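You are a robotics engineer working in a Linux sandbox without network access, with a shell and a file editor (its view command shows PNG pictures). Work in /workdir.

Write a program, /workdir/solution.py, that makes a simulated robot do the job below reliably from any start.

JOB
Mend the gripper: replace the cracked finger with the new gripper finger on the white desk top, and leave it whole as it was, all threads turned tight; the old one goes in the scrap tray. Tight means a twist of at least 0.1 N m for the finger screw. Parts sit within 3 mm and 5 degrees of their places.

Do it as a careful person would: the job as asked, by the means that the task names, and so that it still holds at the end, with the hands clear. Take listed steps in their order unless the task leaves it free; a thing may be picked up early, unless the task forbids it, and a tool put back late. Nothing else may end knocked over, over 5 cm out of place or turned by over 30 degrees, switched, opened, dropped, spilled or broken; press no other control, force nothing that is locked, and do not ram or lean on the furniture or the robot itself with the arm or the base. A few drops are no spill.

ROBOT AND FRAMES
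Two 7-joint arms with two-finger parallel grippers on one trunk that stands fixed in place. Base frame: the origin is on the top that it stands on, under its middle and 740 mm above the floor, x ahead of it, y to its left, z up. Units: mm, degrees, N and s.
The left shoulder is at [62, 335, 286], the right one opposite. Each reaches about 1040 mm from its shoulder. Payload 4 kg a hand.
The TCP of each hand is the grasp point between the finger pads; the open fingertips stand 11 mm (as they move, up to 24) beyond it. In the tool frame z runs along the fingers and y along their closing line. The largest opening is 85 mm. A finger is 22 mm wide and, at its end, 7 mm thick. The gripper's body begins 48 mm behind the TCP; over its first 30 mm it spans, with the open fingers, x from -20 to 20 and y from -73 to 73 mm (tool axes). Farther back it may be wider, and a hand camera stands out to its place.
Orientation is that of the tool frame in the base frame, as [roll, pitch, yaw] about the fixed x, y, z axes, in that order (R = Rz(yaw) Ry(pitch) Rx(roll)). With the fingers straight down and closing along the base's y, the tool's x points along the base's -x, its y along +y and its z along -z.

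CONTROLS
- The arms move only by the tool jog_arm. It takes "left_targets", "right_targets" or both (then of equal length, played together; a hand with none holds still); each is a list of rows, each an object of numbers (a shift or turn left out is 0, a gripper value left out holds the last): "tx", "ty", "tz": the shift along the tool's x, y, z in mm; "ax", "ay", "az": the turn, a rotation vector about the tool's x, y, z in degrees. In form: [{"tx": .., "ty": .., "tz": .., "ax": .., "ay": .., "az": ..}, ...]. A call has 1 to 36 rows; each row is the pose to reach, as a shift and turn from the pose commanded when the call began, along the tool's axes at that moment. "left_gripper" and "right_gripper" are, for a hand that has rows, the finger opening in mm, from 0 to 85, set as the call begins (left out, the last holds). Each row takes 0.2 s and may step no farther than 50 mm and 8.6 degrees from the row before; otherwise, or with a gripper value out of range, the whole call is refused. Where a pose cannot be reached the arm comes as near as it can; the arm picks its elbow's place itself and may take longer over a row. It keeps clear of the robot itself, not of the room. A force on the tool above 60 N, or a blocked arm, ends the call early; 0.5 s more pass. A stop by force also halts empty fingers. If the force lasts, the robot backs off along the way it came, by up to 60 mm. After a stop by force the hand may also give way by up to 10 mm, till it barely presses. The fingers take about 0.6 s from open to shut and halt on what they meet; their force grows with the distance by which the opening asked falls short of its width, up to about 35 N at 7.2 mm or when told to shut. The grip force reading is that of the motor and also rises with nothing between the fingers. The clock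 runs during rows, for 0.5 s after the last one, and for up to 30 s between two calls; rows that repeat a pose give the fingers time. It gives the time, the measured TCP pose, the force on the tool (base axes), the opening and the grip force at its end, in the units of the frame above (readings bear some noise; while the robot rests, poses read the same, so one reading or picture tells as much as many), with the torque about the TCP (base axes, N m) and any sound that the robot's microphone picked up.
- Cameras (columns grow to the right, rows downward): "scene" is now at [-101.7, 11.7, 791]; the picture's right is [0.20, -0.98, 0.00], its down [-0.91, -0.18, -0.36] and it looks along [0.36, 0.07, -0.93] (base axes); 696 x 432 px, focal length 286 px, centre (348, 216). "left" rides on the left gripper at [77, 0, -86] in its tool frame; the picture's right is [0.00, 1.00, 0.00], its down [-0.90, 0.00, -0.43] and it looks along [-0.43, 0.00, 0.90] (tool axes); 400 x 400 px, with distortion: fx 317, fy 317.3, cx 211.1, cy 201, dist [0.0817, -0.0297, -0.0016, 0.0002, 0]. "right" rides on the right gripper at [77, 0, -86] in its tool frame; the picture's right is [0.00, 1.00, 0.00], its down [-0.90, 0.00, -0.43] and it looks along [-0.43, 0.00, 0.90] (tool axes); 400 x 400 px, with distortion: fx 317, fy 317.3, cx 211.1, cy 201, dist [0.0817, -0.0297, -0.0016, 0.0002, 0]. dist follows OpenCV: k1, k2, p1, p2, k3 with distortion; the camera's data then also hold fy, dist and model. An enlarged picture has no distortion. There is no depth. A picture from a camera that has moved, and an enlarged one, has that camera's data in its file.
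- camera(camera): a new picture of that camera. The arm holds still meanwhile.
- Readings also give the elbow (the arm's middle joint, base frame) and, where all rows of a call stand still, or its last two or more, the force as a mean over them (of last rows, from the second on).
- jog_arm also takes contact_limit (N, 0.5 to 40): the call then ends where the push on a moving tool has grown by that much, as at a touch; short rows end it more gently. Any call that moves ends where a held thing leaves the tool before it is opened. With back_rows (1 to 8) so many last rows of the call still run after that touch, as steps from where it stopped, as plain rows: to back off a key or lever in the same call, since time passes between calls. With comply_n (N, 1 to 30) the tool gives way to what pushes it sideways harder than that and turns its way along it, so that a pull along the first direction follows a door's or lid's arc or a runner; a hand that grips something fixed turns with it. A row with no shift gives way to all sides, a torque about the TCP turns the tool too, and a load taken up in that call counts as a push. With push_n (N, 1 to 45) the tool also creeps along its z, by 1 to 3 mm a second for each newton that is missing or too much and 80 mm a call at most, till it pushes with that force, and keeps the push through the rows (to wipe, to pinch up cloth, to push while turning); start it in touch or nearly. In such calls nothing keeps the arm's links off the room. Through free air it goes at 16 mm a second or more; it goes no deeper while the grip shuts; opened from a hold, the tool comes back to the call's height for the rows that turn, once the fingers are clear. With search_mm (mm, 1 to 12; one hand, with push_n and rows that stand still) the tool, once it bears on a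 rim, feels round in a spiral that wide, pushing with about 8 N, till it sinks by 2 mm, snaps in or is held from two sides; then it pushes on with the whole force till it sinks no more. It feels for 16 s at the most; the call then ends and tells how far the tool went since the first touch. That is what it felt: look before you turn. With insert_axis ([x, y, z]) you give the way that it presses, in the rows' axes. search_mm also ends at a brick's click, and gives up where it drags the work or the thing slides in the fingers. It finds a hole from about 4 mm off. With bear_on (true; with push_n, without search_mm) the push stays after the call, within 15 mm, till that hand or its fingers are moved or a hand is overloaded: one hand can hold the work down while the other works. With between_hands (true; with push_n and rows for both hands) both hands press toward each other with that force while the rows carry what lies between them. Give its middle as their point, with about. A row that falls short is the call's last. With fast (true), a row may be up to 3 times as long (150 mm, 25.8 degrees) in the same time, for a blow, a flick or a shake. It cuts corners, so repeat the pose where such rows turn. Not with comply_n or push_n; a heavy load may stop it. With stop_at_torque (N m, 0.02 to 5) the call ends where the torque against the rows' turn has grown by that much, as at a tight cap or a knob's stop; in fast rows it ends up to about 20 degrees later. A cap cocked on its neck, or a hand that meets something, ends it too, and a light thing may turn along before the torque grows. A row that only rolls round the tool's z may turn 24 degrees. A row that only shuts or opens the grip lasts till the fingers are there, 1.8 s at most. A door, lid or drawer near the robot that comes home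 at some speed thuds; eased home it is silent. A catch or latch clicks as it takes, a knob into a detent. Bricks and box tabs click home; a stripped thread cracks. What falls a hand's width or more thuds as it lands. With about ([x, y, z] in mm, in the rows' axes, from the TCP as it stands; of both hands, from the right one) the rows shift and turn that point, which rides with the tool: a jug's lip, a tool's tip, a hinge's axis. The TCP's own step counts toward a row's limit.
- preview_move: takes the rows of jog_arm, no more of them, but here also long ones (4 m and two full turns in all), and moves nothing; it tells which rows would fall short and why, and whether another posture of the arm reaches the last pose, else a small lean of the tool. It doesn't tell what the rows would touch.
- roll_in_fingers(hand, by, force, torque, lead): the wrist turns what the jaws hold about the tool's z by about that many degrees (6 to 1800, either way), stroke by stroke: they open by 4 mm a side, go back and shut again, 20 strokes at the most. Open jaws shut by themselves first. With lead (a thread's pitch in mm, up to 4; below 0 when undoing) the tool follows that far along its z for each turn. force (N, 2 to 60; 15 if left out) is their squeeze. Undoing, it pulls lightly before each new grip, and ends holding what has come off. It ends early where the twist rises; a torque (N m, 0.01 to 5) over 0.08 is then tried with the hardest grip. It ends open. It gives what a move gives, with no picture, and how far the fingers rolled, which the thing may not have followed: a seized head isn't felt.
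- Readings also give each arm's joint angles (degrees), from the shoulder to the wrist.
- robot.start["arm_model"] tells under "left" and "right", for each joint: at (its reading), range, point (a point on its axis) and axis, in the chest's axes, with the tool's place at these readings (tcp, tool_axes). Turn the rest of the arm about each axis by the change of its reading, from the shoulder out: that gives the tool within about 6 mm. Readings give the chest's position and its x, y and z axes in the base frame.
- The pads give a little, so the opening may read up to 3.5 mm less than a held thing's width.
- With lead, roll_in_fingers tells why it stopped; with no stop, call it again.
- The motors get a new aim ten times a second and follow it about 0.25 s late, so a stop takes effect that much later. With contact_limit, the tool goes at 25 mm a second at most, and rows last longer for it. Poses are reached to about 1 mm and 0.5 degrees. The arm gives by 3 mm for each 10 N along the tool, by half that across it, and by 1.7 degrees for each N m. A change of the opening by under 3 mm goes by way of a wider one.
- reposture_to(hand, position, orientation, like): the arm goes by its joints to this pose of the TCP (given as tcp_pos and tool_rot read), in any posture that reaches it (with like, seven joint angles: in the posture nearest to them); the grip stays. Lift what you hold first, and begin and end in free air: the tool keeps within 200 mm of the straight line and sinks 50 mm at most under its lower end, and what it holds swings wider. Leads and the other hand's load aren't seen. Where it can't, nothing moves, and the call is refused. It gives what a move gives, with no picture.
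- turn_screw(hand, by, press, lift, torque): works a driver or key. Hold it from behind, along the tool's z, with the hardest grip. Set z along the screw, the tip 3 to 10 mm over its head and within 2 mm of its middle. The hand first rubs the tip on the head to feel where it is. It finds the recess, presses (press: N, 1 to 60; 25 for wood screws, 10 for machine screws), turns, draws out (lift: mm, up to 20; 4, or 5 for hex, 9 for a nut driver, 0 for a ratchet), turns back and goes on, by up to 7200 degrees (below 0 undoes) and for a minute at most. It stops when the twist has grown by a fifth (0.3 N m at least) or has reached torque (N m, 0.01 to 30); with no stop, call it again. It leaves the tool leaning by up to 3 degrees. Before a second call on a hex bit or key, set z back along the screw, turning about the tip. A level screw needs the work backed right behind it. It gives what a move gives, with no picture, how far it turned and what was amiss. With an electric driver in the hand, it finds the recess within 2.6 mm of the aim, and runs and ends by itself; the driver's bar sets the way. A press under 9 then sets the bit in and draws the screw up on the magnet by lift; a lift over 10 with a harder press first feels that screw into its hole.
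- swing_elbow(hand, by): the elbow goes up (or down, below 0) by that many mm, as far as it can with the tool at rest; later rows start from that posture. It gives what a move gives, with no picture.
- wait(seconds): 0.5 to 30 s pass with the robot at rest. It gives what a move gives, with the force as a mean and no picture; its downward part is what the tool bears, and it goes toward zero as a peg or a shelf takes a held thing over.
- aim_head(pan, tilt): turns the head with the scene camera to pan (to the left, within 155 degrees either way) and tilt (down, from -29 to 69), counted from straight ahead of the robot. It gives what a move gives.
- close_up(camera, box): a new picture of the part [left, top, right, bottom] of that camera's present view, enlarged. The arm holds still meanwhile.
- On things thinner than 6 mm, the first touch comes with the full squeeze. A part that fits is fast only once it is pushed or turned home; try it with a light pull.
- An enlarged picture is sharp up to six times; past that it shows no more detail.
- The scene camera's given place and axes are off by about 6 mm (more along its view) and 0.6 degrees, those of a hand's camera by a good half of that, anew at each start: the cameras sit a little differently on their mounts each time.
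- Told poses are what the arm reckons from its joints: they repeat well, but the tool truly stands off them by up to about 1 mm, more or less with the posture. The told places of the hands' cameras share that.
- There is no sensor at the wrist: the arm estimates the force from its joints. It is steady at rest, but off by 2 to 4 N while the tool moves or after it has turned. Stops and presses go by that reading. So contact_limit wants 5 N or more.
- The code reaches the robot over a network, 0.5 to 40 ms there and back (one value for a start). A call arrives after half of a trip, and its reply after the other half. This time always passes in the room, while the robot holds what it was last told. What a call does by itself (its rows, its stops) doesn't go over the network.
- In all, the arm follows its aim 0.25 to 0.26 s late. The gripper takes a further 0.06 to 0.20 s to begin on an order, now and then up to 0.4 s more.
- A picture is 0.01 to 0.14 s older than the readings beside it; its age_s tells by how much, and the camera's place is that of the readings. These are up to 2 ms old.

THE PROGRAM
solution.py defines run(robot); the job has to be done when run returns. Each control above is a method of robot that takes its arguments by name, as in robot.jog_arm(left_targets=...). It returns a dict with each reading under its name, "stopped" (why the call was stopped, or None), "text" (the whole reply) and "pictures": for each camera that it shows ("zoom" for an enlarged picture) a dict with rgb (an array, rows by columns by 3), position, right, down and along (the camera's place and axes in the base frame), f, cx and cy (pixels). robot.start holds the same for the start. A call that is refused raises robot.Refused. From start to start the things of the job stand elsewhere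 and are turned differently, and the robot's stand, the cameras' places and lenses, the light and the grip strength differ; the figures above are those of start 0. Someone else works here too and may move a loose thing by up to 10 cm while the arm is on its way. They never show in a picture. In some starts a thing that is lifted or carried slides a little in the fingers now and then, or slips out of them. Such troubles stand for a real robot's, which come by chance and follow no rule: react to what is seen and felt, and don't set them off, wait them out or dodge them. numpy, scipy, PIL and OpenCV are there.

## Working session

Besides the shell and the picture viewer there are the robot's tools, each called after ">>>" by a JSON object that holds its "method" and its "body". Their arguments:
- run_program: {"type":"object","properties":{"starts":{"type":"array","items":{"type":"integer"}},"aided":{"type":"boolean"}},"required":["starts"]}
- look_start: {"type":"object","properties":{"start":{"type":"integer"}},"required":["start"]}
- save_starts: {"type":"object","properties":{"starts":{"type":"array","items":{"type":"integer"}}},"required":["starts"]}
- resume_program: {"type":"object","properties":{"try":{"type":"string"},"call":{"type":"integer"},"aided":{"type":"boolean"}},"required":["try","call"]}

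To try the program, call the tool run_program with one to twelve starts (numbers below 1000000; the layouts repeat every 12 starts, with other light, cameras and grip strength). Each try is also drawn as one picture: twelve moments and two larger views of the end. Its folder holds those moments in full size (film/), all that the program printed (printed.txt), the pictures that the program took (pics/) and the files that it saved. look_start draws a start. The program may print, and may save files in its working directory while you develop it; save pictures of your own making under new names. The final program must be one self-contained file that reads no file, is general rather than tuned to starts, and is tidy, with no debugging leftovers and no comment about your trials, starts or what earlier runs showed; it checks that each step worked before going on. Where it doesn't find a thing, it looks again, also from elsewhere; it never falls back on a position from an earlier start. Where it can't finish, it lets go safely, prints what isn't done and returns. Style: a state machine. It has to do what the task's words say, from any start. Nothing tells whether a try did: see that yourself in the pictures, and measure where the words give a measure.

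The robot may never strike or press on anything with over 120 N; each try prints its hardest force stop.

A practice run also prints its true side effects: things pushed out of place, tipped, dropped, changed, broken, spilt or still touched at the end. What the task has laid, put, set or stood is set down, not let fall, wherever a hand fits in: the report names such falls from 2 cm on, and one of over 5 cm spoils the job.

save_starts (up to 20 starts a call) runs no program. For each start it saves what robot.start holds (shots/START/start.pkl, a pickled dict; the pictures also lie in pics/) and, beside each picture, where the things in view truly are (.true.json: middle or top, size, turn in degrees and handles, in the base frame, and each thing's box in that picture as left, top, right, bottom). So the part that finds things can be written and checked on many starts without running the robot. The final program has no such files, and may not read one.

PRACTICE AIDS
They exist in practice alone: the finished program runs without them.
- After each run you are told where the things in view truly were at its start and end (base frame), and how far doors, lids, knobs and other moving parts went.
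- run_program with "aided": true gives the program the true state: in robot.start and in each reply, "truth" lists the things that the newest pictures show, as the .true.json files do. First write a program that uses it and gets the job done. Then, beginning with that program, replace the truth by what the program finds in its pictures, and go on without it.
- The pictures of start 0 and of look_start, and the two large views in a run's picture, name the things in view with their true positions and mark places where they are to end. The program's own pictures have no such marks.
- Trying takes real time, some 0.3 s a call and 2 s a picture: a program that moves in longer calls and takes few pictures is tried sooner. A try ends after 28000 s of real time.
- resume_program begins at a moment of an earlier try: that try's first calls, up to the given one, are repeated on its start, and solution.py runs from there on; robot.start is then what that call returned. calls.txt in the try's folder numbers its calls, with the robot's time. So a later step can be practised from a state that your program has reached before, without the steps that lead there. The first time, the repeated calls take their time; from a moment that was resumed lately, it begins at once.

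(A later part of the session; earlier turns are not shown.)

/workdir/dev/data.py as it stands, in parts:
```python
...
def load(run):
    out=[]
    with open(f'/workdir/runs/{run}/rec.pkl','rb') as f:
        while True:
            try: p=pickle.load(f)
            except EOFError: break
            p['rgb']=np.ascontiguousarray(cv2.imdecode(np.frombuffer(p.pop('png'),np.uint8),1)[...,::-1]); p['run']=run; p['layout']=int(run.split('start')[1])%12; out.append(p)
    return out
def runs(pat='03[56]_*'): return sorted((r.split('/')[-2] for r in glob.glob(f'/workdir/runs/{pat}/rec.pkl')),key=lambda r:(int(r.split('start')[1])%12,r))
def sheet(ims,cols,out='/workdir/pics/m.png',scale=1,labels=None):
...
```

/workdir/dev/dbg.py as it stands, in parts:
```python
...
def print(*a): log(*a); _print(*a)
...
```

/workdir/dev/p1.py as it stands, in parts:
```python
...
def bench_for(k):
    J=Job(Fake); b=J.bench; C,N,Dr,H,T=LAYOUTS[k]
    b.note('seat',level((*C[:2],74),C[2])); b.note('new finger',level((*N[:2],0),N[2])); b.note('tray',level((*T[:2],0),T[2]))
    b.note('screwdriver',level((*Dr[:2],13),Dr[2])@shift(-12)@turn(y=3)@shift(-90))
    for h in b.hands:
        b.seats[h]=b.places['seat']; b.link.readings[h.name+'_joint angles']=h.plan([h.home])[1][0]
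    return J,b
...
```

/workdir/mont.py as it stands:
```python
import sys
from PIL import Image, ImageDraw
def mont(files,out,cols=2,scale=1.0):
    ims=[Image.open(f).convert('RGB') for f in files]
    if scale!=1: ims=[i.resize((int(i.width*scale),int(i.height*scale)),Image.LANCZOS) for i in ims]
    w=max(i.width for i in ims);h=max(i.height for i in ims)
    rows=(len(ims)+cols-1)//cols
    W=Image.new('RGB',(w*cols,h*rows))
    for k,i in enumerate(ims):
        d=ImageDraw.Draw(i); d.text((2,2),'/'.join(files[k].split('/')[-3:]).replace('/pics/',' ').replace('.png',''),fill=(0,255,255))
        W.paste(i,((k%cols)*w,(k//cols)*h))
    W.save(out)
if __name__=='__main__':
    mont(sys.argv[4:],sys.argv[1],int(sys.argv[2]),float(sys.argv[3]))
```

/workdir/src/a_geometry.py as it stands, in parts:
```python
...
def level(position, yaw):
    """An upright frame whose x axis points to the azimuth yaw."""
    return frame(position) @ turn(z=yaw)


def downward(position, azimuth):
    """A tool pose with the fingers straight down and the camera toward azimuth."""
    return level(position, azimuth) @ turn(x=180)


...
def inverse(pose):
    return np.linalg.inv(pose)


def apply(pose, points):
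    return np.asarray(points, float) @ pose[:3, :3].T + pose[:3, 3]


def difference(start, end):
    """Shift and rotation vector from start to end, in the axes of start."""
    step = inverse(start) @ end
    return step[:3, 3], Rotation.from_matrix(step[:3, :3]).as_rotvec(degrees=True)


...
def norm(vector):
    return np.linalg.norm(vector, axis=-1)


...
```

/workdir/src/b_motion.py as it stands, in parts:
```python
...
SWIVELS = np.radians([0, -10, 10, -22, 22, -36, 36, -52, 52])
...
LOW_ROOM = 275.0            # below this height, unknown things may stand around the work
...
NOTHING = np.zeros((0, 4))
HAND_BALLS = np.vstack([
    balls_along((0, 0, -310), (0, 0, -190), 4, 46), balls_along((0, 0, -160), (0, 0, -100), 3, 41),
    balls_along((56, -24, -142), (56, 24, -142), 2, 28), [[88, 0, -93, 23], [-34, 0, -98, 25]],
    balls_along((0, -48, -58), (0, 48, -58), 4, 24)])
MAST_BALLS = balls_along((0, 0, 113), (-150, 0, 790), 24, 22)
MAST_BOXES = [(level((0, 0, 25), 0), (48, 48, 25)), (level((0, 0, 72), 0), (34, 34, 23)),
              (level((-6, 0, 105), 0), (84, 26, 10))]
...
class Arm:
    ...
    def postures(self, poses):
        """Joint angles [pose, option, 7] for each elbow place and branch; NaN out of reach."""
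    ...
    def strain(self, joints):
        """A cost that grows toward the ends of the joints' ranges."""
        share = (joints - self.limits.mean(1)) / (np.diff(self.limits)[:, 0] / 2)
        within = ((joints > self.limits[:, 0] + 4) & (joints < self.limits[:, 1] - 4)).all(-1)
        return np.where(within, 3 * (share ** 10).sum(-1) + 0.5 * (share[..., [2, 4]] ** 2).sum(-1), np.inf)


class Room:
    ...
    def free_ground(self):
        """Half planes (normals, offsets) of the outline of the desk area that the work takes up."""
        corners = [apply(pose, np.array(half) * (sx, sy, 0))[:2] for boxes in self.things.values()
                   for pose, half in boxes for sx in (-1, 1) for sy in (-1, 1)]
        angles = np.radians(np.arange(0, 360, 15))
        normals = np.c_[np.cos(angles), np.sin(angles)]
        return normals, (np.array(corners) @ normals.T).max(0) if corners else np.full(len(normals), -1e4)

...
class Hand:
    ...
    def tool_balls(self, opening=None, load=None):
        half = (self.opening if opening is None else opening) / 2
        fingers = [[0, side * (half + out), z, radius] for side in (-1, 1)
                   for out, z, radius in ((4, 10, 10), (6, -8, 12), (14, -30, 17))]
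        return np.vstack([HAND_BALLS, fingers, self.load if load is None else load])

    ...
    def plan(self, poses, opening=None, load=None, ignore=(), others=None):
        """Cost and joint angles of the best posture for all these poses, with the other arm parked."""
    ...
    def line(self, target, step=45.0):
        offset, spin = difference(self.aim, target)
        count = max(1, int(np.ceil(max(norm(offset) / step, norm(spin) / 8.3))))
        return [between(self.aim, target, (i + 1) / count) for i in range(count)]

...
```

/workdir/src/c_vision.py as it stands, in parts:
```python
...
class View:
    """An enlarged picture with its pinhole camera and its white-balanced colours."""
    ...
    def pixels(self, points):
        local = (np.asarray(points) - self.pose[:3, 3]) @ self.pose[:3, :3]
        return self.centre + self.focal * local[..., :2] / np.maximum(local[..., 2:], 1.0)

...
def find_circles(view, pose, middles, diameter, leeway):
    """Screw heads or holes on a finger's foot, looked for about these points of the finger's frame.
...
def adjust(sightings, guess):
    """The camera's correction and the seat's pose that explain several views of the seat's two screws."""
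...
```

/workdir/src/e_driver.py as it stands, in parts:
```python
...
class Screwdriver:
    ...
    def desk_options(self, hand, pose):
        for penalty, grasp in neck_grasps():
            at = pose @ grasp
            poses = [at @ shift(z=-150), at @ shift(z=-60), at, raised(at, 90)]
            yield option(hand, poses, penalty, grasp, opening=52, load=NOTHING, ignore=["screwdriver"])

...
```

```bash
cd /workdir && cat src/f_job.py; cat dev/dbg.py dev/rec.py dev/data.py dev/env.py dev/p1.py
```

```text
# ---------------------------------------------------------------- the job

FINGER_BALLS = np.vstack([balls_along((-22, 0, 4), (22, 0, 4), 3, 14), [[-22, 0, 28, 15]]])
SCREW_BALLS = np.array([[0, 0, 32, 6.0]])
PINCH = 3.0                 # the pads' middle stands so far from a screw's, away from the upright
STANDING = SHANK - FOOT     # a loose screw's head stands so high over the foot
TRIES = 5


def finger_grasp(azimuth):
    """The tool pose, in a finger's frame, that takes its upright by the sides."""
    return downward((-24, 0, 75), azimuth)


def pinch(index, azimuth):
    """The tool pose, in a finger's frame, that takes a loose screw by its head."""
    return downward(HOLES[index] + (PINCH, 0, FINGERTIP + 2), azimuth)


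class Job:
    """The state machine. Each state does one step, checks it and returns the name of the next state."""

    STAGES = ("rise", "survey", "calibrate", "undo_screws", "scrap_old_finger", "fit_new_finger",
              "move_screws", "tighten_screws", "inspect")

    def __init__(self, robot):
        self.bench = Bench(robot)
        self.driver = Screwdriver(self.bench)
        self.todo = list(self.STAGES)
        self.heights = [SEATED, SEATED]     # of the screwdriver's tip over the foot, in each screw
        self.undone, self.moved, self.tight = set(), set(), set()

    def run(self):
        state, failures = self.todo[0], Counter()
        while state != "done":
            try:
                state = getattr(self, state)()
            except Trouble as trouble:
                print(f"{state}: {trouble}")
                raise

    def advance(self):
        self.todo.pop(0)
        return self.todo[0] if self.todo else "done"

    def busy(self, hand):
        """What it costs to free a hand first."""
        return 5.0 if hand.held else 0.0

    def rise(self):
        hands = self.bench.hands
        for hand in hands:
            hand.move(raised(hand.aim, max(0, hand.home[2, 3] - hand.aim[2, 3])))
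        for hand in sorted(hands, key=lambda hand: -abs(hand.pose[1, 3])):
            hand.travel(hand.home, hand.plan([hand.home])[1][0])
        return self.advance()

    def survey(self):
        bench = self.bench
        bench.link.call("aim_head", pan=0, tilt=69)
        panorama = bench.head.panorama(DESK_CORNERS)
        for thing in ("seat", "tray", "new finger", "screwdriver"):
            if thing not in bench.places:
                bench.search(thing, panorama)
        return self.advance()

    def calibrate(self):
        bench = self.bench
        for hand in sorted(bench.hands, key=lambda hand: -norm(bench.places["screwdriver"][:3, 3] - hand.arm.shoulder)):
            if hand not in bench.seats:
                bench.calibrate(hand)
        if not bench.seats:
            raise Trouble("no hand reaches the cracked finger")
        return self.advance()

    def fetch_driver(self):
        self.driver.fetch()
        return self.todo[0]

    def stow_driver(self):
        self.driver.stow()
        return self.todo[0]

    def undo_screws(self):
        if not self.driver.hand:
            return "fetch_driver"
        self.driver.measure()
        for index in sorted({0, 1} - self.undone):
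            self.driver.undo(index, self.heights)
            self.undone.add(index)
        return self.advance()

    def set_down(self, hand, at):
        """Lowers the held finger until it bears, and lets it go; returns how far above its aim it stood."""
        hand.move(raised(at, 14), step=25)
        short = hand.press(raised(at, -2), 10) - 2
        hand.move(raised(hand.pose, -0.5))
        hand.release(44)
        hand.move(raised(at, 60))
        return short

    def scrap_old_finger(self):
        bench = self.bench

        def options(tray):
            for hand, seat in bench.seats.items():
                for azimuth, swing in itertools.product((0, 180), range(-180, 180, 30)):
                    grasp = finger_grasp(azimuth)
                    place = level((*tray[:2, 3], TRAY_FLOOR), heading(seat[:3, 0]) + swing)
                    poses = [raised(place @ grasp, 130), place @ grasp, place @ pinch(0, azimuth),
                             raised(seat @ grasp, 80), seat @ grasp, seat @ pinch(0, azimuth)]
                    yield option(hand, poses, self.busy(hand) + abs(swing) / 120 + azimuth / 180, (grasp, place),
                                 opening=44, load=NOTHING, ignore=["seat", "tray"])

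        best = bench.approach("tray", options, 44)
        if best.hand.held:
            return "stow_driver"
        hand, (grasp, place) = best.hand, best.detail
        at = bench.seats[hand] @ grasp
        hand.go(best.poses[3], np.roll(best.joints, 3, 0))
        hand.move(raised(at, 25))
        hand.move(at, step=12)
        hand.take("old finger", (19, 27), moved_balls(inverse(grasp), FINGER_BALLS))
        if hand.press(raised(at, 14), 12) > 4:
            hand.move(at, step=3)
            hand.release(44)
            hand.move(raised(at, 80))
            self.undone.clear()
            self.todo.insert(0, "undo_screws")
            raise Trouble("a screw still holds the cracked finger")
        hand.move(raised(at, 80), step=20)
        place = level((*bench.places["tray"][:2, 3], TRAY_FLOOR), heading(place[:3, 0]))
        hand.travel(raised(place @ grasp, 110), best.joints[0])
        self.set_down(hand, place @ grasp)
        bench.note("old finger", place)
        return self.advance()

    def sight_foot(self, hand, pose, rise, width, leeway):
        """Looks at a finger's two holes or screws from above; returns their places and how clear they are."""
        middles = HOLES + (0, 0, rise)
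        options = [option(hand, [above], distance(hand.pose, above) / 100)
                   for azimuth in (-100, -50, 0, 50, 100) for above in [pose @ downward((9, 0, 112), azimuth)]]
        best = cheapest(options, "look at the finger")
        hand.go(best.poses[0], best.joints)
        view = self.bench.view(hand, apply(pose, middles.mean(0)), 24 + leeway)
        return find_circles(view, pose, middles, width, leeway)

    def fit_new_finger(self):
        bench = self.bench

        def options(finger):
            for hand, seat in bench.seats.items():
                for azimuth in (0, 180):
                    grasp = finger_grasp(azimuth)
                    here = option(hand, [raised(finger @ grasp, 130), finger @ grasp], opening=44, load=NOTHING,
                                  ignore=["new finger"])
                    there = option(hand, [raised(seat @ grasp, 70), seat @ grasp], opening=44, load=NOTHING, ignore=["seat"])
                    yield here._replace(cost=here.cost + there.cost + self.busy(hand) + azimuth / 360, detail=(grasp, there))

        best = bench.approach("new finger", options, 44)
        if best.hand.held:
            return "stow_driver"
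        hand, (grasp, there) = best.hand, best.detail
        seen = bench.places["new finger"]
        hand.move(raised(seen @ grasp, 50))
        if not bench.spot("new finger", bench.view(hand, apply(seen, (0, 0, 30)), 60)) or distance(seen, bench.places["new finger"]) > 12:
            raise Trouble("the new finger has been moved")
        finger = bench.places["new finger"]
        hand.move(raised(finger @ grasp, 25))
        hand.move(finger @ grasp, step=12)
        hand.take("new finger", (19, 27), moved_balls(inverse(grasp), FINGER_BALLS))
        bench.lifted("new finger")
        hand.move(raised(hand.aim, 100), step=20)
        hand.go(there.poses[0], there.joints)
        seat = bench.seats[hand]
        print("short", self.set_down(hand, seat @ grasp))
        for _ in range(6):
            holes, clearness = self.sight_foot(hand, seat, 0, HOLE_WIDTH, 5)
            print("holes", apply(inverse(seat), holes) - HOLES, clearness)
            if clearness.min() < 0.2:
                raise Trouble("the new finger's holes are not to be seen")
            if norm(holes - apply(seat, HOLES)).max() < 0.6:
                return self.advance()
            finger = level(holes.mean(0), heading(holes[0] - holes[1])) @ frame(-HOLES.mean(0))
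            hand.travel(raised(finger @ grasp, 40), there.joints[0])
            hand.move(finger @ grasp, step=12)
            hand.take("new finger", (19, 27), NOTHING)
            held = inverse(finger) @ hand.pose
            hand.move(raised(seat @ held, 2))
            hand.press(raised(seat @ held, -1.5), 10)
            hand.release(44)
            hand.move(raised(hand.aim, 40))
        raise Trouble("the new finger does not come to lie over the threads")

    def move_screws(self):
        bench = self.bench
        index = min({0, 1} - self.moved)

        def options(finger):
            for hand, seat in bench.seats.items():
                for azimuth in (0, 180):
                    grasp = pinch(index, azimuth)
                    here = option(hand, [raised(finger @ grasp, 150), finger @ grasp], opening=24, load=NOTHING,
                                  ignore=["old finger", "tray"])
                    there = option(hand, [raised(seat @ grasp, 90), seat @ grasp], opening=24, load=NOTHING, ignore=["seat"])
                    yield here._replace(cost=here.cost + there.cost + self.busy(hand) + azimuth / 90, detail=(azimuth, there))

        best = bench.approach("old finger", options, 24)
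        if best.hand.held:
            return "stow_driver"
        hand, (azimuth, there) = best.hand, best.detail
        finger = bench.places["old finger"]
        heads, clearness = self.sight_foot(hand, finger, STANDING + HEAD_RIM, HEAD_WIDTH, 4)
        print("heads", apply(inverse(finger), heads) - HOLES, clearness)
        if clearness[index] < 0.25:
            raise Trouble("a screw is missing from the old finger")
        offset = heads[index] - apply(finger, HOLES[index] + (0, 0, STANDING + HEAD_RIM))
        at = frame(offset) @ finger @ pinch(index, azimuth)
        hand.travel(raised(at, 80), best.joints[0])
        hand.move(raised(at, 16))
        hand.move(at, step=6)
        hand.take("screw", (6, 13), SCREW_BALLS)
        held = inverse(at) @ hand.pose
        hand.move(raised(hand.aim, 16), step=8)
        hand.move(raised(at, 100), step=25)
        hand.go(there.poses[0], there.joints)
        at = bench.seats[hand] @ pinch(index, azimuth) @ shift(x=held[0, 3])
        hand.move(raised(at, 14), step=25)
        for across, along in ((0, 0), (0, 0.9), (0, -0.9), (0.8, 0), (-0.8, 0), (0, 1.8), (0, -1.8), (0, 2.7), (0, -2.7)):
            aim = at @ shift(along, across)
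            hand.move(raised(aim, FOOT + 2.5))
            short = hand.press(raised(aim, FOOT - 3), 9)
            print("try", along, across, short)
            if short < 1.4:
                break
        else:
            raise Trouble("the screw does not find its hole")
        print("in", hand.press(raised(aim, -2), 9) - 2)
        hand.move(hand.pose)
        hand.release(24)
        hand.move(raised(aim, 90))
        self.moved.add(index)
        self.heights[index] = LOOSE
        return self.advance() if len(self.moved) == 2 else "move_screws"

    def tighten_screws(self):
        if not self.driver.hand:
            return "fetch_driver"
        self.driver.measure()
        for index, until in ((1, LOOSE - 2), (0, -np.inf), (1, -np.inf)):
            if index not in self.tight and self.heights[index] > until and self.driver.run_in(index, self.heights, until):
                self.tight.add(index)
        return self.advance()

    def inspect(self):
        if self.driver.hand:
            return "stow_driver"
        for hand in self.bench.hands:
            hand.park(hand.other.body())
        return self.advance()


def run(robot):
    Job(robot).run()

# ---- development only
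np.set_printoptions(precision=2,suppress=True,linewidth=190)
_call=Link.call
_print=print
def log(*a):
    with open('log.txt','a') as f: _print(*a,file=f)
def print(*a): log(*a); _print(*a)
def _logged(self,control,**k):
    self.n=getattr(self,'n',0)+1
    try: o=_call(self,control,**k)
    except Trouble as t:
        self.n-=1; print('   REFUSED',control,t); raise
    h=k.get('hand') or ('left' if 'left_targets' in k else 'right' if 'right_targets' in k else None)
    if control=='preview_move': log(self.n,control,o['text'][:300]); return o
    if h and h+'_tcp_pos' in o:
        extra=[l for l in o['text'].split('\n') if not any(l.startswith(p) for p in('left_','right_','time_s','chest','head pan','truth','left joints','right joints','stopped in'))]
        log(' ',self.n,control[:5],'t',o['time_s'],h[0],o[h+'_tcp_pos'],o[h+'_tool_rot'],'F',o[h+'_wrist_force'],'op',o[h+'_opening'],o[h+'_grasp_force'],'q',[round(x) for x in o[h+'_joint angles']],('like '+str([round(x) for x in k['like']])) if 'like' in k else '','STOP '+o['stopped'][:110] if o['stopped'] else '',extra or '')
    else: log(' ',self.n,control,k.get('camera',''),'t',o.get('time_s'))
    return o
Link.call=_logged
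def truth(link,name): return [t for t in link.readings.get('truth',[]) if name in t['name']]

# ---- recording of pictures with the truth (development only)
import pickle
_rec=[]
_call2=Link.call
def _recorded(self,control,**k):
    o=_call2(self,control,**k)
    if control in('close_up','camera'):
        key='zoom' if control=='close_up' else k['camera']; p=dict(o['pictures'][key])
        p['png']=cv2.imencode('.png',p.pop('rgb')[...,::-1])[1].tobytes()
        p.update(tag=getattr(self,'tag',''),camera=k['camera'],control=control,truth=o.get('truth'),n=getattr(self,'n',0),
                 readings={a:b for a,b in self.readings.items() if a.startswith(('left_','right_','time'))})
        with open('rec.pkl','ab') as f: pickle.dump(p,f)
    return o
Link.call=_recorded
import pickle,glob,cv2,numpy as np
LAYOUTS=[((110,69,90),(174,-121,86),(191,181,179),(248,50,54),(44,-176,39)),
((190,-69,-90),(44,112,-66),(209,-229,-33),(91,-64,-70),(213,232,-92)),
((190,-269,-90),(116,-109,-176),(189,-438,-2),(82,-191,-54),(246,14,-85)),
((190,-269,-90),(309,-158,-145),(110,-446,-23),(76,-143,-81),(211,25,62)),
((190,-169,-90),(113,12,-32),(261,-330,-7),(13,-127,-108),(238,148,-106)),
((190,-69,-90),(79,186,-1),(239,-158,26),(69,-147,-59),(242,201,-80)),
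((190,-169,-90),(126,57,-124),(226,-271,-25),(19,-166,-121),(253,94,113)),
((140,-119,-90),(83,78,-1),(91,-221,4),(12,-115,-110),(208,186,-101)),
((410,169,90),(530,-202,33),(408,358,-173),(564,54,64),(370,-132,91)),
((190,-69,-90),(98,194,15),(210,-186,-13),(91,98,-104),(243,173,-105)),
((110,69,90),(193,-88,64),(233,220,-148),(266,-21,93),(41,-184,-178)),
((110,69,90),(222,-95,-131),(226,225,161),(244,67,103),(53,-170,95))]   # cracked, new, driver, holder, tray
def load(run):
    out=[]
    with open(f'/workdir/runs/{run}/rec.pkl','rb') as f:
        while True:
            try: p=pickle.load(f)
            except EOFError: break
            p['rgb']=np.ascontiguousarray(cv2.imdecode(np.frombuffer(p.pop('png'),np.uint8),1)[...,::-1]); p['run']=run; p['layout']=int(run.split('start')[1])%12; out.append(p)
    return out
def runs(pat='03[56]_*'): return sorted((r.split('/')[-2] for r in glob.glob(f'/workdir/runs/{pat}/rec.pkl')),key=lambda r:(int(r.split('start')[1])%12,r))
def sheet(ims,cols,out='/workdir/pics/m.png',scale=1,labels=None):
    ims=[np.ascontiguousarray(i) if i.ndim==3 else np.dstack([i]*3) for i in ims]
    if scale!=1: ims=[cv2.resize(i,None,fx=scale,fy=scale,interpolation=cv2.INTER_AREA if scale<1 else cv2.INTER_CUBIC) for i in ims]
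    h=max(i.shape[0] for i in ims); w=max(i.shape[1] for i in ims); W=np.zeros((h*((len(ims)+cols-1)//cols),w*cols,3),np.uint8)
    for k,i in enumerate(ims):
        i=i.copy()
        if labels: cv2.putText(i,str(labels[k]),(2,12),0,.4,(0,255,255))
        W[k//cols*h:k//cols*h+i.shape[0],k%cols*w:k%cols*w+i.shape[1]]=i
    cv2.imwrite(out,W[...,::-1])
import sys; sys.path.insert(0,'/workdir/dev')
import glob as _g
for _f in sorted(_g.glob('/workdir/src/*.py')): exec(compile(open(_f).read(),_f,'exec'))
from data import *
np.set_printoptions(precision=2,suppress=True,linewidth=190)
def tool(p,h=None):
    h=h or p['camera']; r=p['readings']; return frame(r[h+'_tcp_pos'],Rotation.from_euler('xyz',r[h+'_tool_rot'],degrees=True).as_matrix())
exec(open('/workdir/dev/env.py').read())
import time
class Fake:
    start=pickle.load(open('/workdir/shots/1/start.pkl','rb'))
def bench_for(k):
    J=Job(Fake); b=J.bench; C,N,Dr,H,T=LAYOUTS[k]
    b.note('seat',level((*C[:2],74),C[2])); b.note('new finger',level((*N[:2],0),N[2])); b.note('tray',level((*T[:2],0),T[2]))
    b.note('screwdriver',level((*Dr[:2],13),Dr[2])@shift(-12)@turn(y=3)@shift(-90))
    for h in b.hands:
        b.seats[h]=b.places['seat']; b.link.readings[h.name+'_joint angles']=h.plan([h.home])[1][0]
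    return J,b
if __name__=='__main__':
  for k in range(12):
    J,b=bench_for(k); d=J.driver; t=time.time()
    W={h.name:min(d.work_options(h),key=lambda o:o.cost) for h in b.hands}; P={h.name:min(d.desk_options(h,b.places['screwdriver']),key=lambda o:o.cost) for h in b.hands}
    A=min(b.hands,key=lambda h:P[h.name].cost+W[h.other.name].cost)
    print(k,'work',{n:(round(o.cost,1),round(o.detail)) for n,o in W.items()},'pick',{n:round(o.cost,1) for n,o in P.items()},A.name,difference(downward((0,0,0),0),P[A.name].detail)[1].round(),round(time.time()-t,1),end=' ')
    try:
        t=time.time(); n,r=d.meeting(A,P[A.name].detail); print('meet',round(n.cost,1),round(r.cost,1),n.poses[1][:3,3].round(),r.poses[1][:3,2],round(time.time()-t,1))
    except Trouble as e: print(e)
```

View /workdir/start0/pics/000_scene.png

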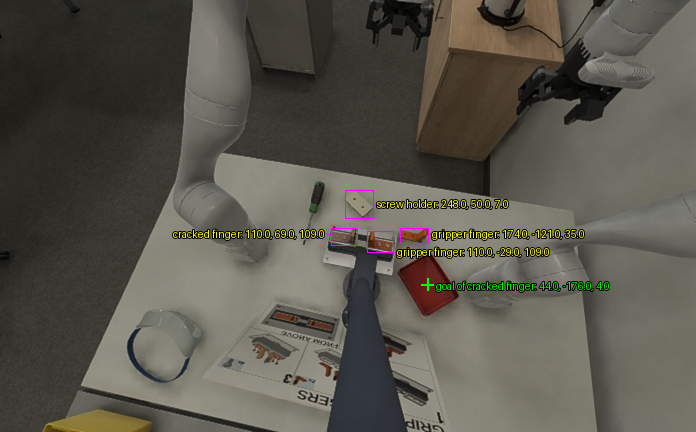

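```bash
cd /workdir && cat > dev/mk.sh <<'EOF'
#!/bin/bash
# usage: mk.sh extra files... ; builds solution.py from all of src + given files
cd /workdir; cat src/*.py "$@" > solution.py; python3 -m py_compile solution.py
EOF
time python3 dev/p1.py; cat shots/7/pics/*scene*.true.json | head -80
```

```text
0 work {'left': (np.float64(0.6), -10), 'right': (np.float64(0.1), 90)} pick {'left': np.float64(2.3), 'right': np.float64(0.0)} right [-0.  3.  0.] 0.6 meet 3.9 0.5 [178. -25. 260.] [-0.45 -0.78 -0.42] 0.1
1 work {'left': (np.float64(0.1), -90), 'right': (np.float64(0.7), -10)} pick {'left': np.float64(0.0), 'right': np.float64(3.0)} left [-0.  3.  0.] 0.5 meet 4.1 0.5 [189.  31. 260.] [-0.45  0.78 -0.42] 0.1
2 work {'left': (np.float64(1.4), 10), 'right': (np.float64(1.0), -50)} pick {'left': np.float64(2.1), 'right': np.float64(2.8)} left [-14.  -9.   1.] 0.4 meet 3.9 0.7 [219.  26. 243.] [ 0.29  0.5  -0.82] 0.1
3 work {'left': (np.float64(1.4), 10), 'right': (np.float64(1.0), -50)} pick {'left': np.float64(7.7), 'right': np.float64(4.2)} right [ -0. -31.  -0.] 0.4 meet 4.4 0.4 [255. -31. 236.] [-0.   -0.57 -0.82] 0.1
4 work {'left': (np.float64(0.1), -90), 'right': (np.float64(0.6), -10)} pick {'left': np.float64(0.3), 'right': np.float64(1.8)} left [-0.  3.  0.] 0.4 meet 4.1 0.5 [189.  31. 260.] [-0.45  0.78 -0.42] 0.1
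5 work {'left': (np.float64(0.1), -90), 'right': (np.float64(0.7), -10)} pick {'left': np.float64(5.7), 'right': np.float64(7.5)} left [14. 15.  2.] 0.5 meet 3.9 0.2 [195.  29. 253.] [-0.38  0.66 -0.64] 0.2
6 work {'left': (np.float64(0.1), -90), 'right': (np.float64(0.6), -10)} pick {'left': np.float64(inf), 'right': np.float64(7.4)} right [ 14. -31.  -4.] 0.5 meet 4.4 0.3 [314. -31. 236.] [ 0.29 -0.5  -0.82] 0.2
7 work {'left': (np.float64(0.1), -90), 'right': (np.float64(0.7), 10)} pick {'left': np.float64(13.9), 'right': np.float64(13.5)} right [-27.  36.  -9.] 0.5 the hands cannot meet to pass the screwdriver
8 work {'left': (np.float64(0.3), 50), 'right': (np.float64(0.7), 90)} pick {'left': np.float64(1.1), 'right': np.float64(1.8)} left [  -5.    0. -180.] 0.5 meet 3.9 0.0 [356.  28. 244.] [-0.    0.57 -0.82] 0.2
9 work {'left': (np.float64(0.1), -90), 'right': (np.float64(0.7), -10)} pick {'left': np.float64(2.7), 'right': np.float64(5.0)} left [14.  3.  0.] 0.5 meet 3.9 0.5 [211.  28. 244.] [-0.    0.57 -0.82] 0.1
10 work {'left': (np.float64(0.6), -10), 'right': (np.float64(0.1), 90)} pick {'left': np.float64(2.3), 'right': np.float64(0.3)} right [-0.  3.  0.] 0.4 meet 3.9 0.5 [178. -25. 260.] [-0.45 -0.78 -0.42] 0.1
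11 work {'left': (np.float64(0.6), -10), 'right': (np.float64(0.1), 90)} pick {'left': np.float64(2.0), 'right': np.float64(0.0)} right [-0.  3.  0.] 0.5 meet 3.9 0.5 [178. -25. 260.] [-0.45 -0.78 -0.42] 0.1
{"time_s": 0.0, "things": [{"name": "gripper finger", "centre": [83.0, 78.0, 35.0], "size": [64.0, 24.0, 70.0], "yaw": -1.0, "tilt": 0, "foot_top_z": [0.0, 70.0], "box": [313, 233, 324, 255]}, {"name": "gripper finger", "centre": [140.0, -21.0, 109.0], "size": [64.0, 24.0, 70.0], "yaw": 90.0, "tilt": 0, "foot_top_z": [74.0, 144.0], "box": [341, 204, 365, 221]}, {"name": "cracked finger", "centre": [140.0, -119.0, 109.0], "size": [64.0, 24.0, 70.0], "yaw": -90.0, "tilt": 0, "foot_top_z": [74.0, 144.0], "box": [375, 203, 398, 220]}, {"name": "scrap tray", "top": [208.0, 186.0, 4.0], "size": [132.0, 102.0], "yaw": -101.0}, {"name": "leaflet", "centre": [442.0, -60.0, 133.0], "size": [420.0, 193.0, 265.0], "yaw": -80.0, "tilt": 0, "foot_top_z": [0.0, 265.0], "box": [277, 54, 434, 177]}, {"name": "scrap tray", "centre": [208.0, 186.0, 14.0], "size": [140.0, 110.0, 28.0], "yaw": -101.0, "tilt": 0, "foot_top_z": [0.0, 28.0], "box": [258, 185, 310, 225]}, {"name": "safety goggles", "centre": [480.0, -510.0, 37.0], "size": [164.0, 159.0, 76.0], "yaw": -105.0, "tilt": 1, "foot_top_z": [-1.0, 76.0], "box": [465, 104, 515, 145]}, {"name": "leaflet", "centre": [791.0, -70.0, 133.0], "size": [420.0, 193.0, 265.0], "yaw": 90.0, "tilt": 0, "foot_top_z": [0.0, 265.0], "box": [302, 0, 408, 73]}]}
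real	0m17.182s
user	0m16.764s
sys	0m0.523s
```

```bash
cd /workdir && cat > dev/p2.py <<'EOF'
exec(open('/workdir/dev/p1.py').read().split("if __name__")[0])
import sys
def why(h,b,poses,opening,load=NOTHING,ignore=()):
    joints=h.arm.postures(np.array(poses)); st=h.arm.strain(joints).max(0)+np.repeat(SWIVELS**2*2,4)
    cost,j=h.plan(poses,opening=opening,load=load,ignore=ignore)
    if not np.isfinite(cost): j=joints[:,np.argmin(st)]
    tb=h.tool_balls(opening,load); c,r=h.arm.balls(j,tb)
    out=[]
    normals,offsets=b.room.free_ground()
    H=c[...,2]; outside=(c[...,:2]@normals.T-offsets).max(-1)
    G={'funnel':np.maximum(H-LOW_ROOM,0.9*(95+0.45*H-outside)),'desk':H+25,'sides':np.minimum(c[...,1]-b.room.sides[0],b.room.sides[1]-c[...,1])}
    for n,boxes in list(b.room.things.items())+[('mastb',MAST_BOXES)]:
        if n in ignore: continue
        for i,(pose,half) in enumerate(boxes): G[n+str(i)]=norm(np.maximum(np.abs(apply(inverse(pose),c))-half,0))
    for n,balls in (('mast',MAST_BALLS),('ocol',h.other.arm.column),('oup',h.other.arm.upright),('own',h.arm.column)):
        G[n]=(norm(c[...,None,:]-balls[:,:3])-balls[:,3]).min(-1)
    G['own'][...,:8]=999
    L=sorted(((g-r).min(),n,np.unravel_index((g-r).argmin(),g.shape)) for n,g in G.items())[:3]
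    return 'cost %.1f strain %.1f'%(cost,h.arm.strain(j).max()),[(round(float(g)),n,tuple(map(int,i))) for g,n,i in L],j[-1].round()
if __name__=='__main__':
  for k in (3,5,6,7,9,2):
    J,b=bench_for(k); d=J.driver
    for h in b.hands:
        os=sorted(d.desk_options(h,b.places['screwdriver']),key=lambda o:o.cost)
        for o in os[:1]+[next(d.desk_options(h,b.places['screwdriver']))]:
            print(k,h.name,difference(downward((0,0,0),0),o.detail)[1].round(),round(o.cost,1),*why(h,b,o.poses,52,ignore=['screwdriver']))
EOF
python3 dev/p2.py; python3 - <<'EOF'
import sys; sys.path.insert(0,'/workdir')
import subprocess
EOF
python3 mont.py pics/m.png 2 1 shots/5/pics/*scene.png shots/6/pics/*scene.png shots/7/pics/*scene.png shots/3/pics/*scene.png
```

```text
3 left [-28. -21.   5.] 7.7 cost 0.9 strain 0.5 [(21, 'desk', (2, 23)), (23, 'ocol', (3, 18)), (28, 'seat0', (1, 19))] [ 73.  76.   0.  17. -36.  83. -42.]Traceback (most recent call last):
  File "/workdir/dev/p2.py", line 26, in <module>
    print(k,h.name,difference(downward((0,0,0),0),o.detail)[1].round(),round(o.cost,1),*why(h,b,o.poses,52,ignore=['screwdriver']))
                                                                                        ~~~^^^^^^^^^^^^^^^^^^^^^^^^^^^^^^^^^^^^^^^
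  File "/workdir/dev/p2.py", line 19, in why
    return 'cost %.1f strain %.1f'%(cost,h.arm.strain(j).max()),[(round(float(g)),n,tuple(map(int,i))) for g,n,i in L],j[-1].round()
                                                                  ~~~~~^^^^^^^^^^
ValueError: cannot convert float NaN to integer
```

View /workdir/pics/m.png

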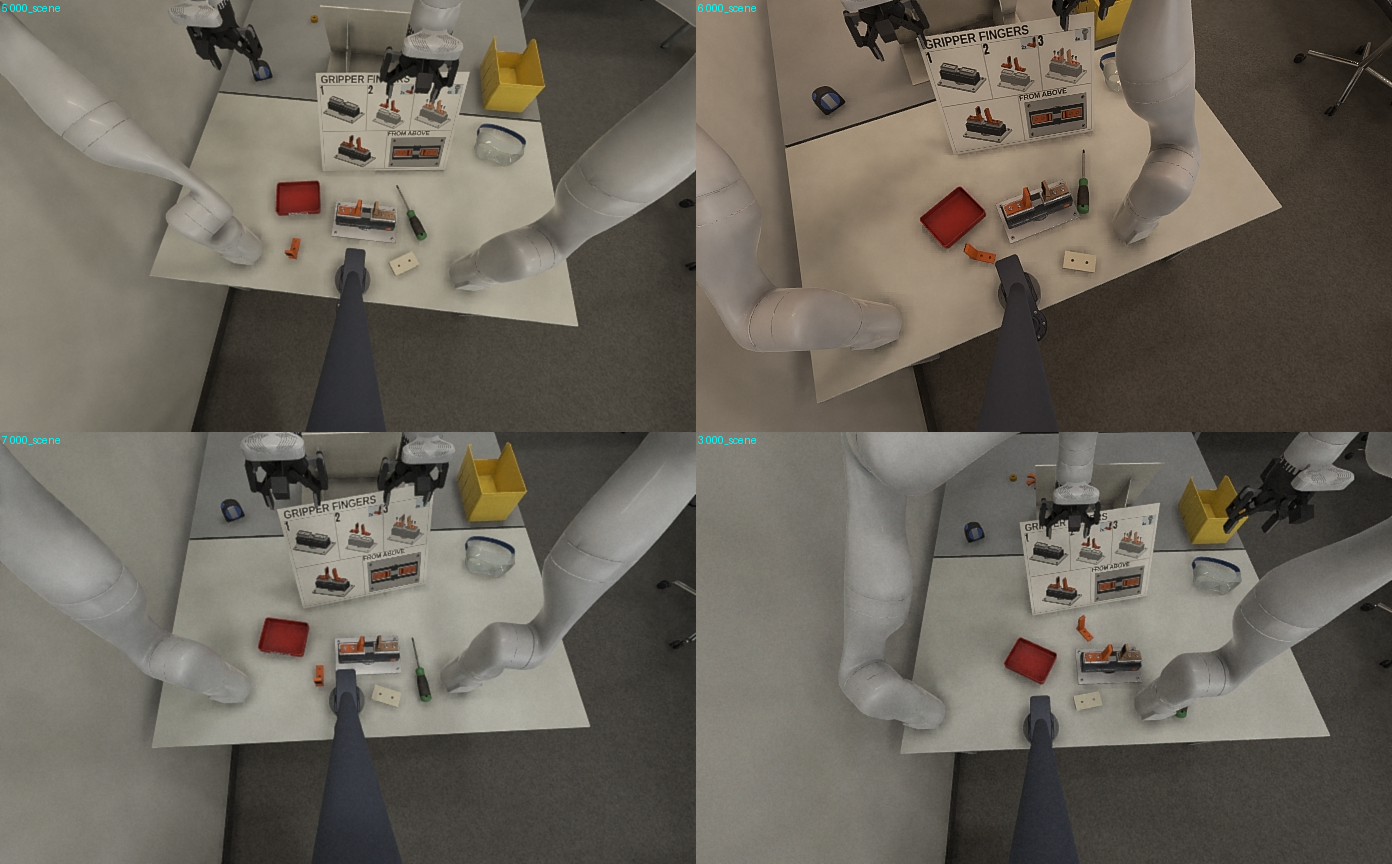

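```bash
cd /workdir && sed -i 's/(round(float(g)),n/(np.round(float(g)),n/' dev/p2.py && python3 dev/p2.py 2>&1 | sed 's/np.float64//g'; python3 - <<'EOF'
exec(open('/workdir/dev/env.py').read())
for i,b in enumerate(HAND_BALLS): print(i+8,b)
EOF
```

```text
3 left [-28. -21.   5.] 7.7 cost 0.9 strain 0.5 [((21.0), 'desk', (2, 23)), ((23.0), 'ocol', (3, 18)), ((28.0), 'seat0', (1, 19))] [ 73.  76.   0.  17. -36.  83. -42.]
3 left [-0.  3.  0.] inf cost inf strain inf [((nan), 'funnel', (0, 0)), ((nan), 'desk', (0, 0)), ((nan), 'sides', (0, 0))] [nan nan nan nan nan nan nan]
3 right [ -0. -31.  -0.] 4.2 cost 1.3 strain 1.3 [((32.0), 'desk', (2, 23)), ((38.0), 'own', (2, 23)), ((44.0), 'funnel', (0, 17))] [-41.  24.   0. 137.  13.  52.   7.]
3 right [-0.  3.  0.] inf cost inf strain inf [((12.0), 'own', (3, 19)), ((33.0), 'desk', (2, 23)), ((65.0), 'seat0', (2, 19))] [ 109.    4. -180.  156.    0.   28.   48.]
5 left [14. 15.  2.] 5.7 cost 4.0 strain 0.4 [((3.0), 'seat0', (2, 19)), ((7.0), 'seat1', (2, 23)), ((27.0), 'desk', (2, 26))] [  77.   51.    0.   65.    9.   80. -103.]
5 left [-0.  3.  0.] inf cost inf strain 0.0 [((-20.0), 'seat0', (2, 19)), ((-2.0), 'seat1', (2, 23)), ((33.0), 'desk', (2, 23))] [ 71.  39.   0.  87.   0.  54. -97.]
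5 right [ 14. -31.  -4.] 7.5 cost 3.2 strain 0.1 [((5.0), 'seat0', (2, 25)), ((6.0), 'seat1', (2, 23)), ((26.0), 'desk', (2, 26))] [ 27.  35.   0. 113. -14.  67.  12.]
5 right [-0.  3.  0.] inf cost inf strain inf [((-20.0), 'seat0', (2, 19)), ((-2.0), 'seat1', (2, 23)), ((33.0), 'desk', (2, 23))] [ 45.  11.   0. 139.   0.  30. -19.]
6 left [-0.  3.  0.] inf cost inf strain 0.0 [((-6.0), 'seat0', (2, 19)), ((-1.0), 'seat1', (2, 23)), ((33.0), 'desk', (2, 23))] [ 75.  51.   0.  62.   0.  67. -50.]
6 left [-0.  3.  0.] inf cost inf strain 0.0 [((-6.0), 'seat0', (2, 19)), ((-1.0), 'seat1', (2, 23)), ((33.0), 'desk', (2, 23))] [ 75.  51.   0.  62.   0.  67. -50.]
6 right [ 14. -31.  -4.] 7.4 cost 3.2 strain 0.6 [((8.0), 'seat1', (2, 23)), ((16.0), 'seat0', (2, 23)), ((26.0), 'desk', (2, 26))] [-14.  27.   0. 133. -22.  55.  11.]
6 right [-0.  3.  0.] inf cost inf strain inf [((-6.0), 'seat0', (2, 19)), ((-1.0), 'seat1', (2, 23)), ((33.0), 'desk', (2, 26))] [ 23.   3.  -0. 149.   0.  28. -48.]
7 left [-27.  36.  -9.] 13.9 cost 5.5 strain 1.1 [((3.0), 'seat1', (2, 23)), ((7.0), 'mast', (3, 6)), ((15.0), 'funnel', (0, 9))] [ -40.  -52. -132.  100.   12.   30. -134.]
7 left [-0.  3.  0.] inf cost inf strain 0.0 [((-11.0), 'ocol', (3, 22)), ((2.0), 'seat1', (2, 23)), ((6.0), 'oup', (0, 22))] [ 88.  43.   0.  79.   0.  58. -92.]
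7 right [-27.  36.  -9.] 13.5 cost 5.2 strain 1.5 [((3.0), 'seat1', (2, 23)), ((15.0), 'funnel', (0, 9)), ((19.0), 'own', (2, 22))] [ 143.   31.   19.  137.   11.   52. -118.]
7 right [-0.  3.  0.] inf cost inf strain inf [((-11.0), 'own', (3, 22)), ((2.0), 'seat1', (2, 23)), ((13.0), 'seat0', (2, 19))] [-100.    5. -180.  157.    0.   28.  -76.]
9 left [14.  3.  0.] 2.7 cost 1.4 strain 0.2 [((15.0), 'seat0', (2, 19)), ((18.0), 'seat1', (2, 23)), ((19.0), 'oup', (0, 8))] [ 79.  49.   0.  67.   6.  77. -67.]
9 left [-0.  3.  0.] inf cost inf strain 0.0 [((-7.0), 'seat0', (2, 19)), ((11.0), 'seat1', (2, 23)), ((33.0), 'desk', (2, 23))] [ 75.  40.   0.  84.   0.  55. -62.]
9 right [ -0. -31.  -0.] 5.0 cost 2.1 strain 0.2 [((11.0), 'seat1', (2, 23)), ((16.0), 'seat0', (2, 25)), ((32.0), 'desk', (2, 26))] [ 19.  28.   0. 127. -20.  57. -15.]
9 right [-0.  3.  0.] inf cost inf strain inf [((-7.0), 'seat0', (2, 19)), ((11.0), 'seat1', (2, 23)), ((33.0), 'desk', (2, 26))] [ 47.   7.   0. 144.   0.  29. -60.]
2 left [-14.  -9.   1.] 2.1 cost 0.4 strain 0.4 [((27.0), 'desk', (2, 23)), ((30.0), 'seat0', (2, 19)), ((48.0), 'seat1', (2, 25))] [ 75.  73.   0.  17. -16.  81. -71.]
2 left [-0.  3.  0.] inf cost inf strain inf [((nan), 'funnel', (0, 0)), ((nan), 'desk', (0, 0)), ((nan), 'sides', (0, 0))] [nan nan nan nan nan nan nan]
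2 right [  0. -21.  -0.] 2.8 cost 1.3 strain 1.3 [((33.0), 'desk', (2, 23)), ((47.0), 'seat0', (2, 19)), ((60.0), 'seat1', (2, 25))] [-24.  19.   0. 135.  12.  48.  13.]
2 right [-0.  3.  0.] inf cost inf strain inf [((33.0), 'desk', (2, 23)), ((46.0), 'seat0', (2, 19)), ((57.0), 'own', (3, 19))] [-43.   2.  -0. 151.   0.  28.  41.]
8 [   0.    0. -310.   46.]
9 [   0.    0. -270.   46.]
10 [   0.    0. -230.   46.]
11 [   0.    0. -190.   46.]
12 [   0.    0. -160.   41.]
13 [   0.    0. -130.   41.]
14 [   0.    0. -100.   41.]
15 [  56.  -24. -142.   28.]
16 [  56.   24. -142.   28.]
17 [ 88.   0. -93.  23.]
18 [-34.   0. -98.  25.]
19 [  0. -48. -58.  24.]
20 [  0. -16. -58.  24.]
21 [  0.  16. -58.  24.]
22 [  0.  48. -58.  24.]
```

```bash
cd /workdir && python3 - <<'EOF'
exec(open('/workdir/dev/env.py').read())
R=runs(); print(R)
P=load('035_start29')
for i,p in enumerate(P): print(i,p['tag'],p['camera'],p['control'],p['rgb'].shape,round(p['f']),np.round(p['position']))
EOF
```

```text
['035_start24', '035_start25', '035_start26', '036_start27', '036_start28', '035_start29', '036_start30', '036_start31', '036_start32', '036_start33', '036_start34', '036_start35']
0 scene scene camera (432, 696, 3) 310 [-102.   -0.  794.]
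1 scene scene close_up (432, 696, 3) 310 [-102.   -0.  794.]
2 scene scene close_up (432, 696, 3) 945 [-102.   -0.  794.]
3 scene scene close_up (432, 696, 3) 945 [-102.   -0.  794.]
4 scene scene close_up (432, 696, 3) 945 [-102.   -0.  794.]
5 scene scene close_up (432, 696, 3) 945 [-102.   -0.  794.]
6 driver right close_up (400, 400, 3) 326 [ 305. -119.  431.]
7 driver right close_up (400, 400, 3) 326 [ 306. -120.  291.]
8 driver right close_up (400, 400, 3) 943 [ 306. -120.  291.]
9 holder right close_up (400, 400, 3) 326 [ 44. -84. 430.]
10 holder right close_up (400, 400, 3) 326 [ 122. -161.  260.]
11 holder right close_up (400, 400, 3) 855 [ 122. -161.  260.]
12 tray left close_up (400, 400, 3) 326 [308. 163. 426.]
13 tray left close_up (400, 400, 3) 326 [308. 164. 286.]
14 tray left close_up (400, 400, 3) 943 [308. 164. 286.]
15 mount left close_up (400, 400, 3) 1530 [113. -78. 286.]
16 mount left close_up (400, 400, 3) 326 [113. -78. 286.]
17 mount left close_up (400, 400, 3) 1840 [ 136. -132.  336.]
18 mount left close_up (400, 400, 3) 1530 [ 190. -155.  286.]
19 mount left close_up (400, 400, 3) 1840 [ 245. -132.  337.]
20 mount left close_up (400, 400, 3) 1530 [267. -78. 286.]
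21 mount right close_up (400, 400, 3) 1530 [113. -78. 286.]
22 mount right close_up (400, 400, 3) 326 [113. -78. 286.]
23 mount right close_up (400, 400, 3) 1840 [ 136. -133.  337.]
24 mount right close_up (400, 400, 3) 1530 [ 190. -155.  286.]
25 mount right close_up (400, 400, 3) 1867 [ 244. -133.  336.]
26 mount right close_up (400, 400, 3) 1516 [267. -78. 286.]
27 new right close_up (400, 400, 3) 326 [132. 185. 312.]
28 new right close_up (400, 400, 3) 768 [132. 185. 222.]
29 held right close_up (400, 400, 3) 552 [132. 185. 181.]
30 held right close_up (400, 400, 3) 768 [132. 184. 221.]
31 held right close_up (400, 400, 3) 555 [132. 184. 182.]
32 held right close_up (400, 400, 3) 768 [132. 184. 222.]
33 held right close_up (400, 400, 3) 548 [131. 185. 181.]
34 held right close_up (400, 400, 3) 768 [132. 184. 222.]
35 held right close_up (400, 400, 3) 552 [132. 185. 181.]
36 held right close_up (400, 400, 3) 768 [132. 185. 222.]
37 held right close_up (400, 400, 3) 552 [131. 184. 182.]
38 held right close_up (400, 400, 3) 768 [131. 184. 222.]
39 held right close_up (400, 400, 3) 554 [132. 183. 182.]
40 held right close_up (400, 400, 3) 764 [130. 184. 221.]
41 held right close_up (400, 400, 3) 550 [132. 183. 181.]
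42 held right close_up (400, 400, 3) 764 [132. 184. 220.]
43 held right close_up (400, 400, 3) 552 [131. 185. 182.]
44 held right close_up (400, 400, 3) 768 [132. 185. 222.]
```

```bash
cd /workdir && python3 - <<'EOF'
exec(open('/workdir/dev/env.py').read())
P=load('035_start29')
seat=level((190,-69,74),-90)
ims=[]
for i in (6,7,16,22):
    p=P[i]; v=View(p,np.eye(4)); im=cv2.resize(p['rgb'],None,fx=2,fy=2,interpolation=cv2.INTER_CUBIC)
    for mid,half in GRIPPER_BOXES[:2]:
        C=np.array(list(itertools.product((-1,1),repeat=3)))*half+mid
        px=(v.pixels(apply(seat,C))+0.5)*2
        for a,b in itertools.combinations(range(8),2):
            if (C[a]!=C[b]).sum()==1: cv2.line(im,tuple(np.int32(px[a])),tuple(np.int32(px[b])),(0,255,255),1)
    ims.append(im)
sheet(ims[:3],3,scale=0.75)
EOF
```

```text
(no output)
```

View /workdir/pics/m.png

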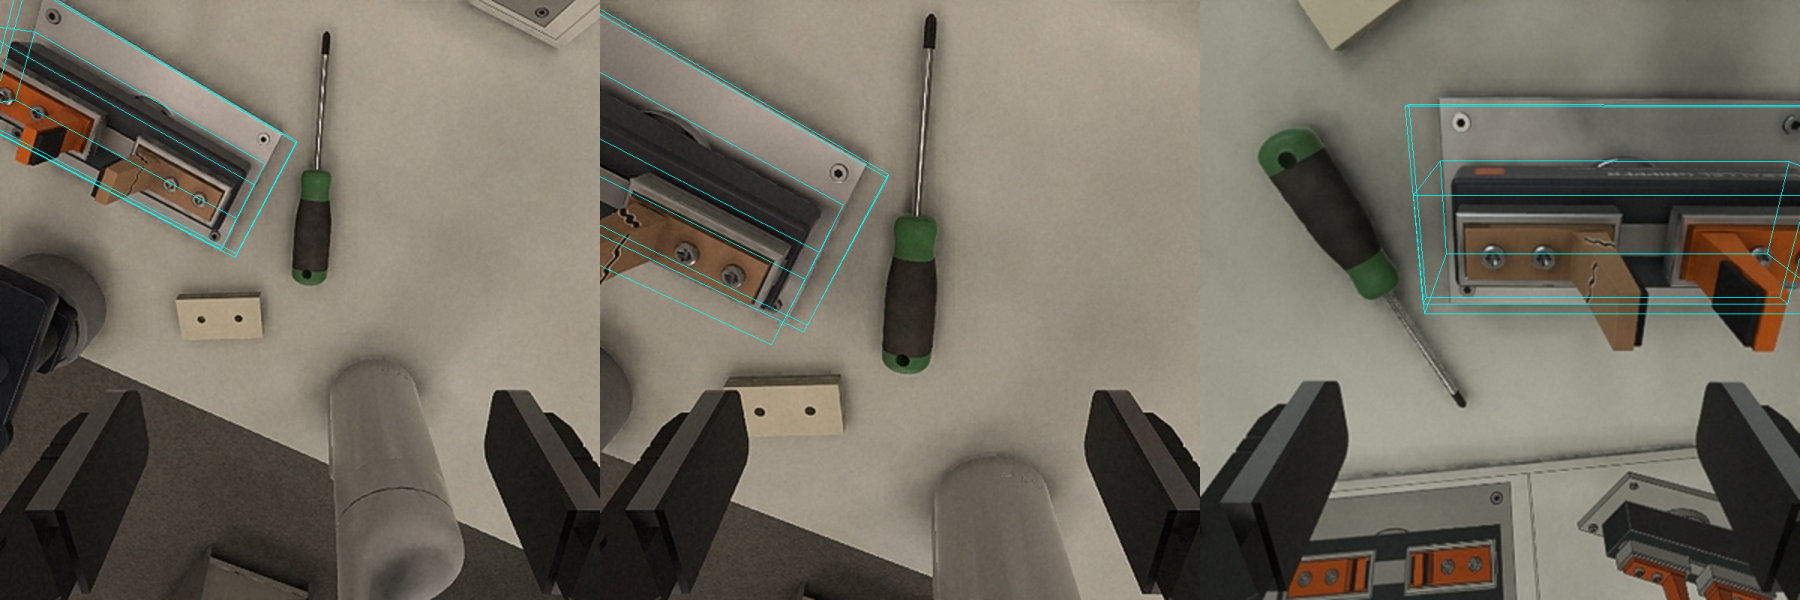

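```bash
cd /workdir && cat > dev/v3.py <<'EOF'
exec(open('/workdir/dev/env.py').read())
def calib(P,hand,seat):
    heads=HOLES+(0,0,HEAD_RIM); S=[]
    for p in P:
        if p['tag']=='mount' and p['camera']==hand and p['f']>1000:
            v=View(p,np.eye(4)); pl,c=find_circles(v,seat,heads,HEAD_WIDTH,14)
            if c.min()>.3: S.append((v,v.pixels(pl)))
    return adjust(S,seat)
if __name__=='__main__':
    P=load('035_start29')
    seat=level((190,-69,74),-90)
    cl,sl,_=calib(P,'left',seat); cr,sr,_=calib(P,'right',seat)
    BOX=[((-49,0,-69),(97,60,5)),((-49,0,-28),(88,26,16)),((0,0,-4),(36,17,7))]
    ims=[]
    for i,c,s in ((16,cl,sl),(7,cr,sr)):
        p=P[i]; v=View(p,c); im=cv2.resize(p['rgb'],None,fx=2.2,fy=2.2,interpolation=cv2.INTER_CUBIC)
        for mid,half in BOX:
            C=np.array(list(itertools.product((-1,1),repeat=3)))*half+mid
            px=(v.pixels(apply(s,C))+0.5)*2.2
            for a,b in itertools.combinations(range(8),2):
                if (C[a]!=C[b]).sum()==1: cv2.line(im,tuple(np.int32(px[a])),tuple(np.int32(px[b])),(0,255,255),1)
        ims.append(im)
    sheet(ims,2)
EOF
python3 dev/v3.py
```

```text
(no output)
```

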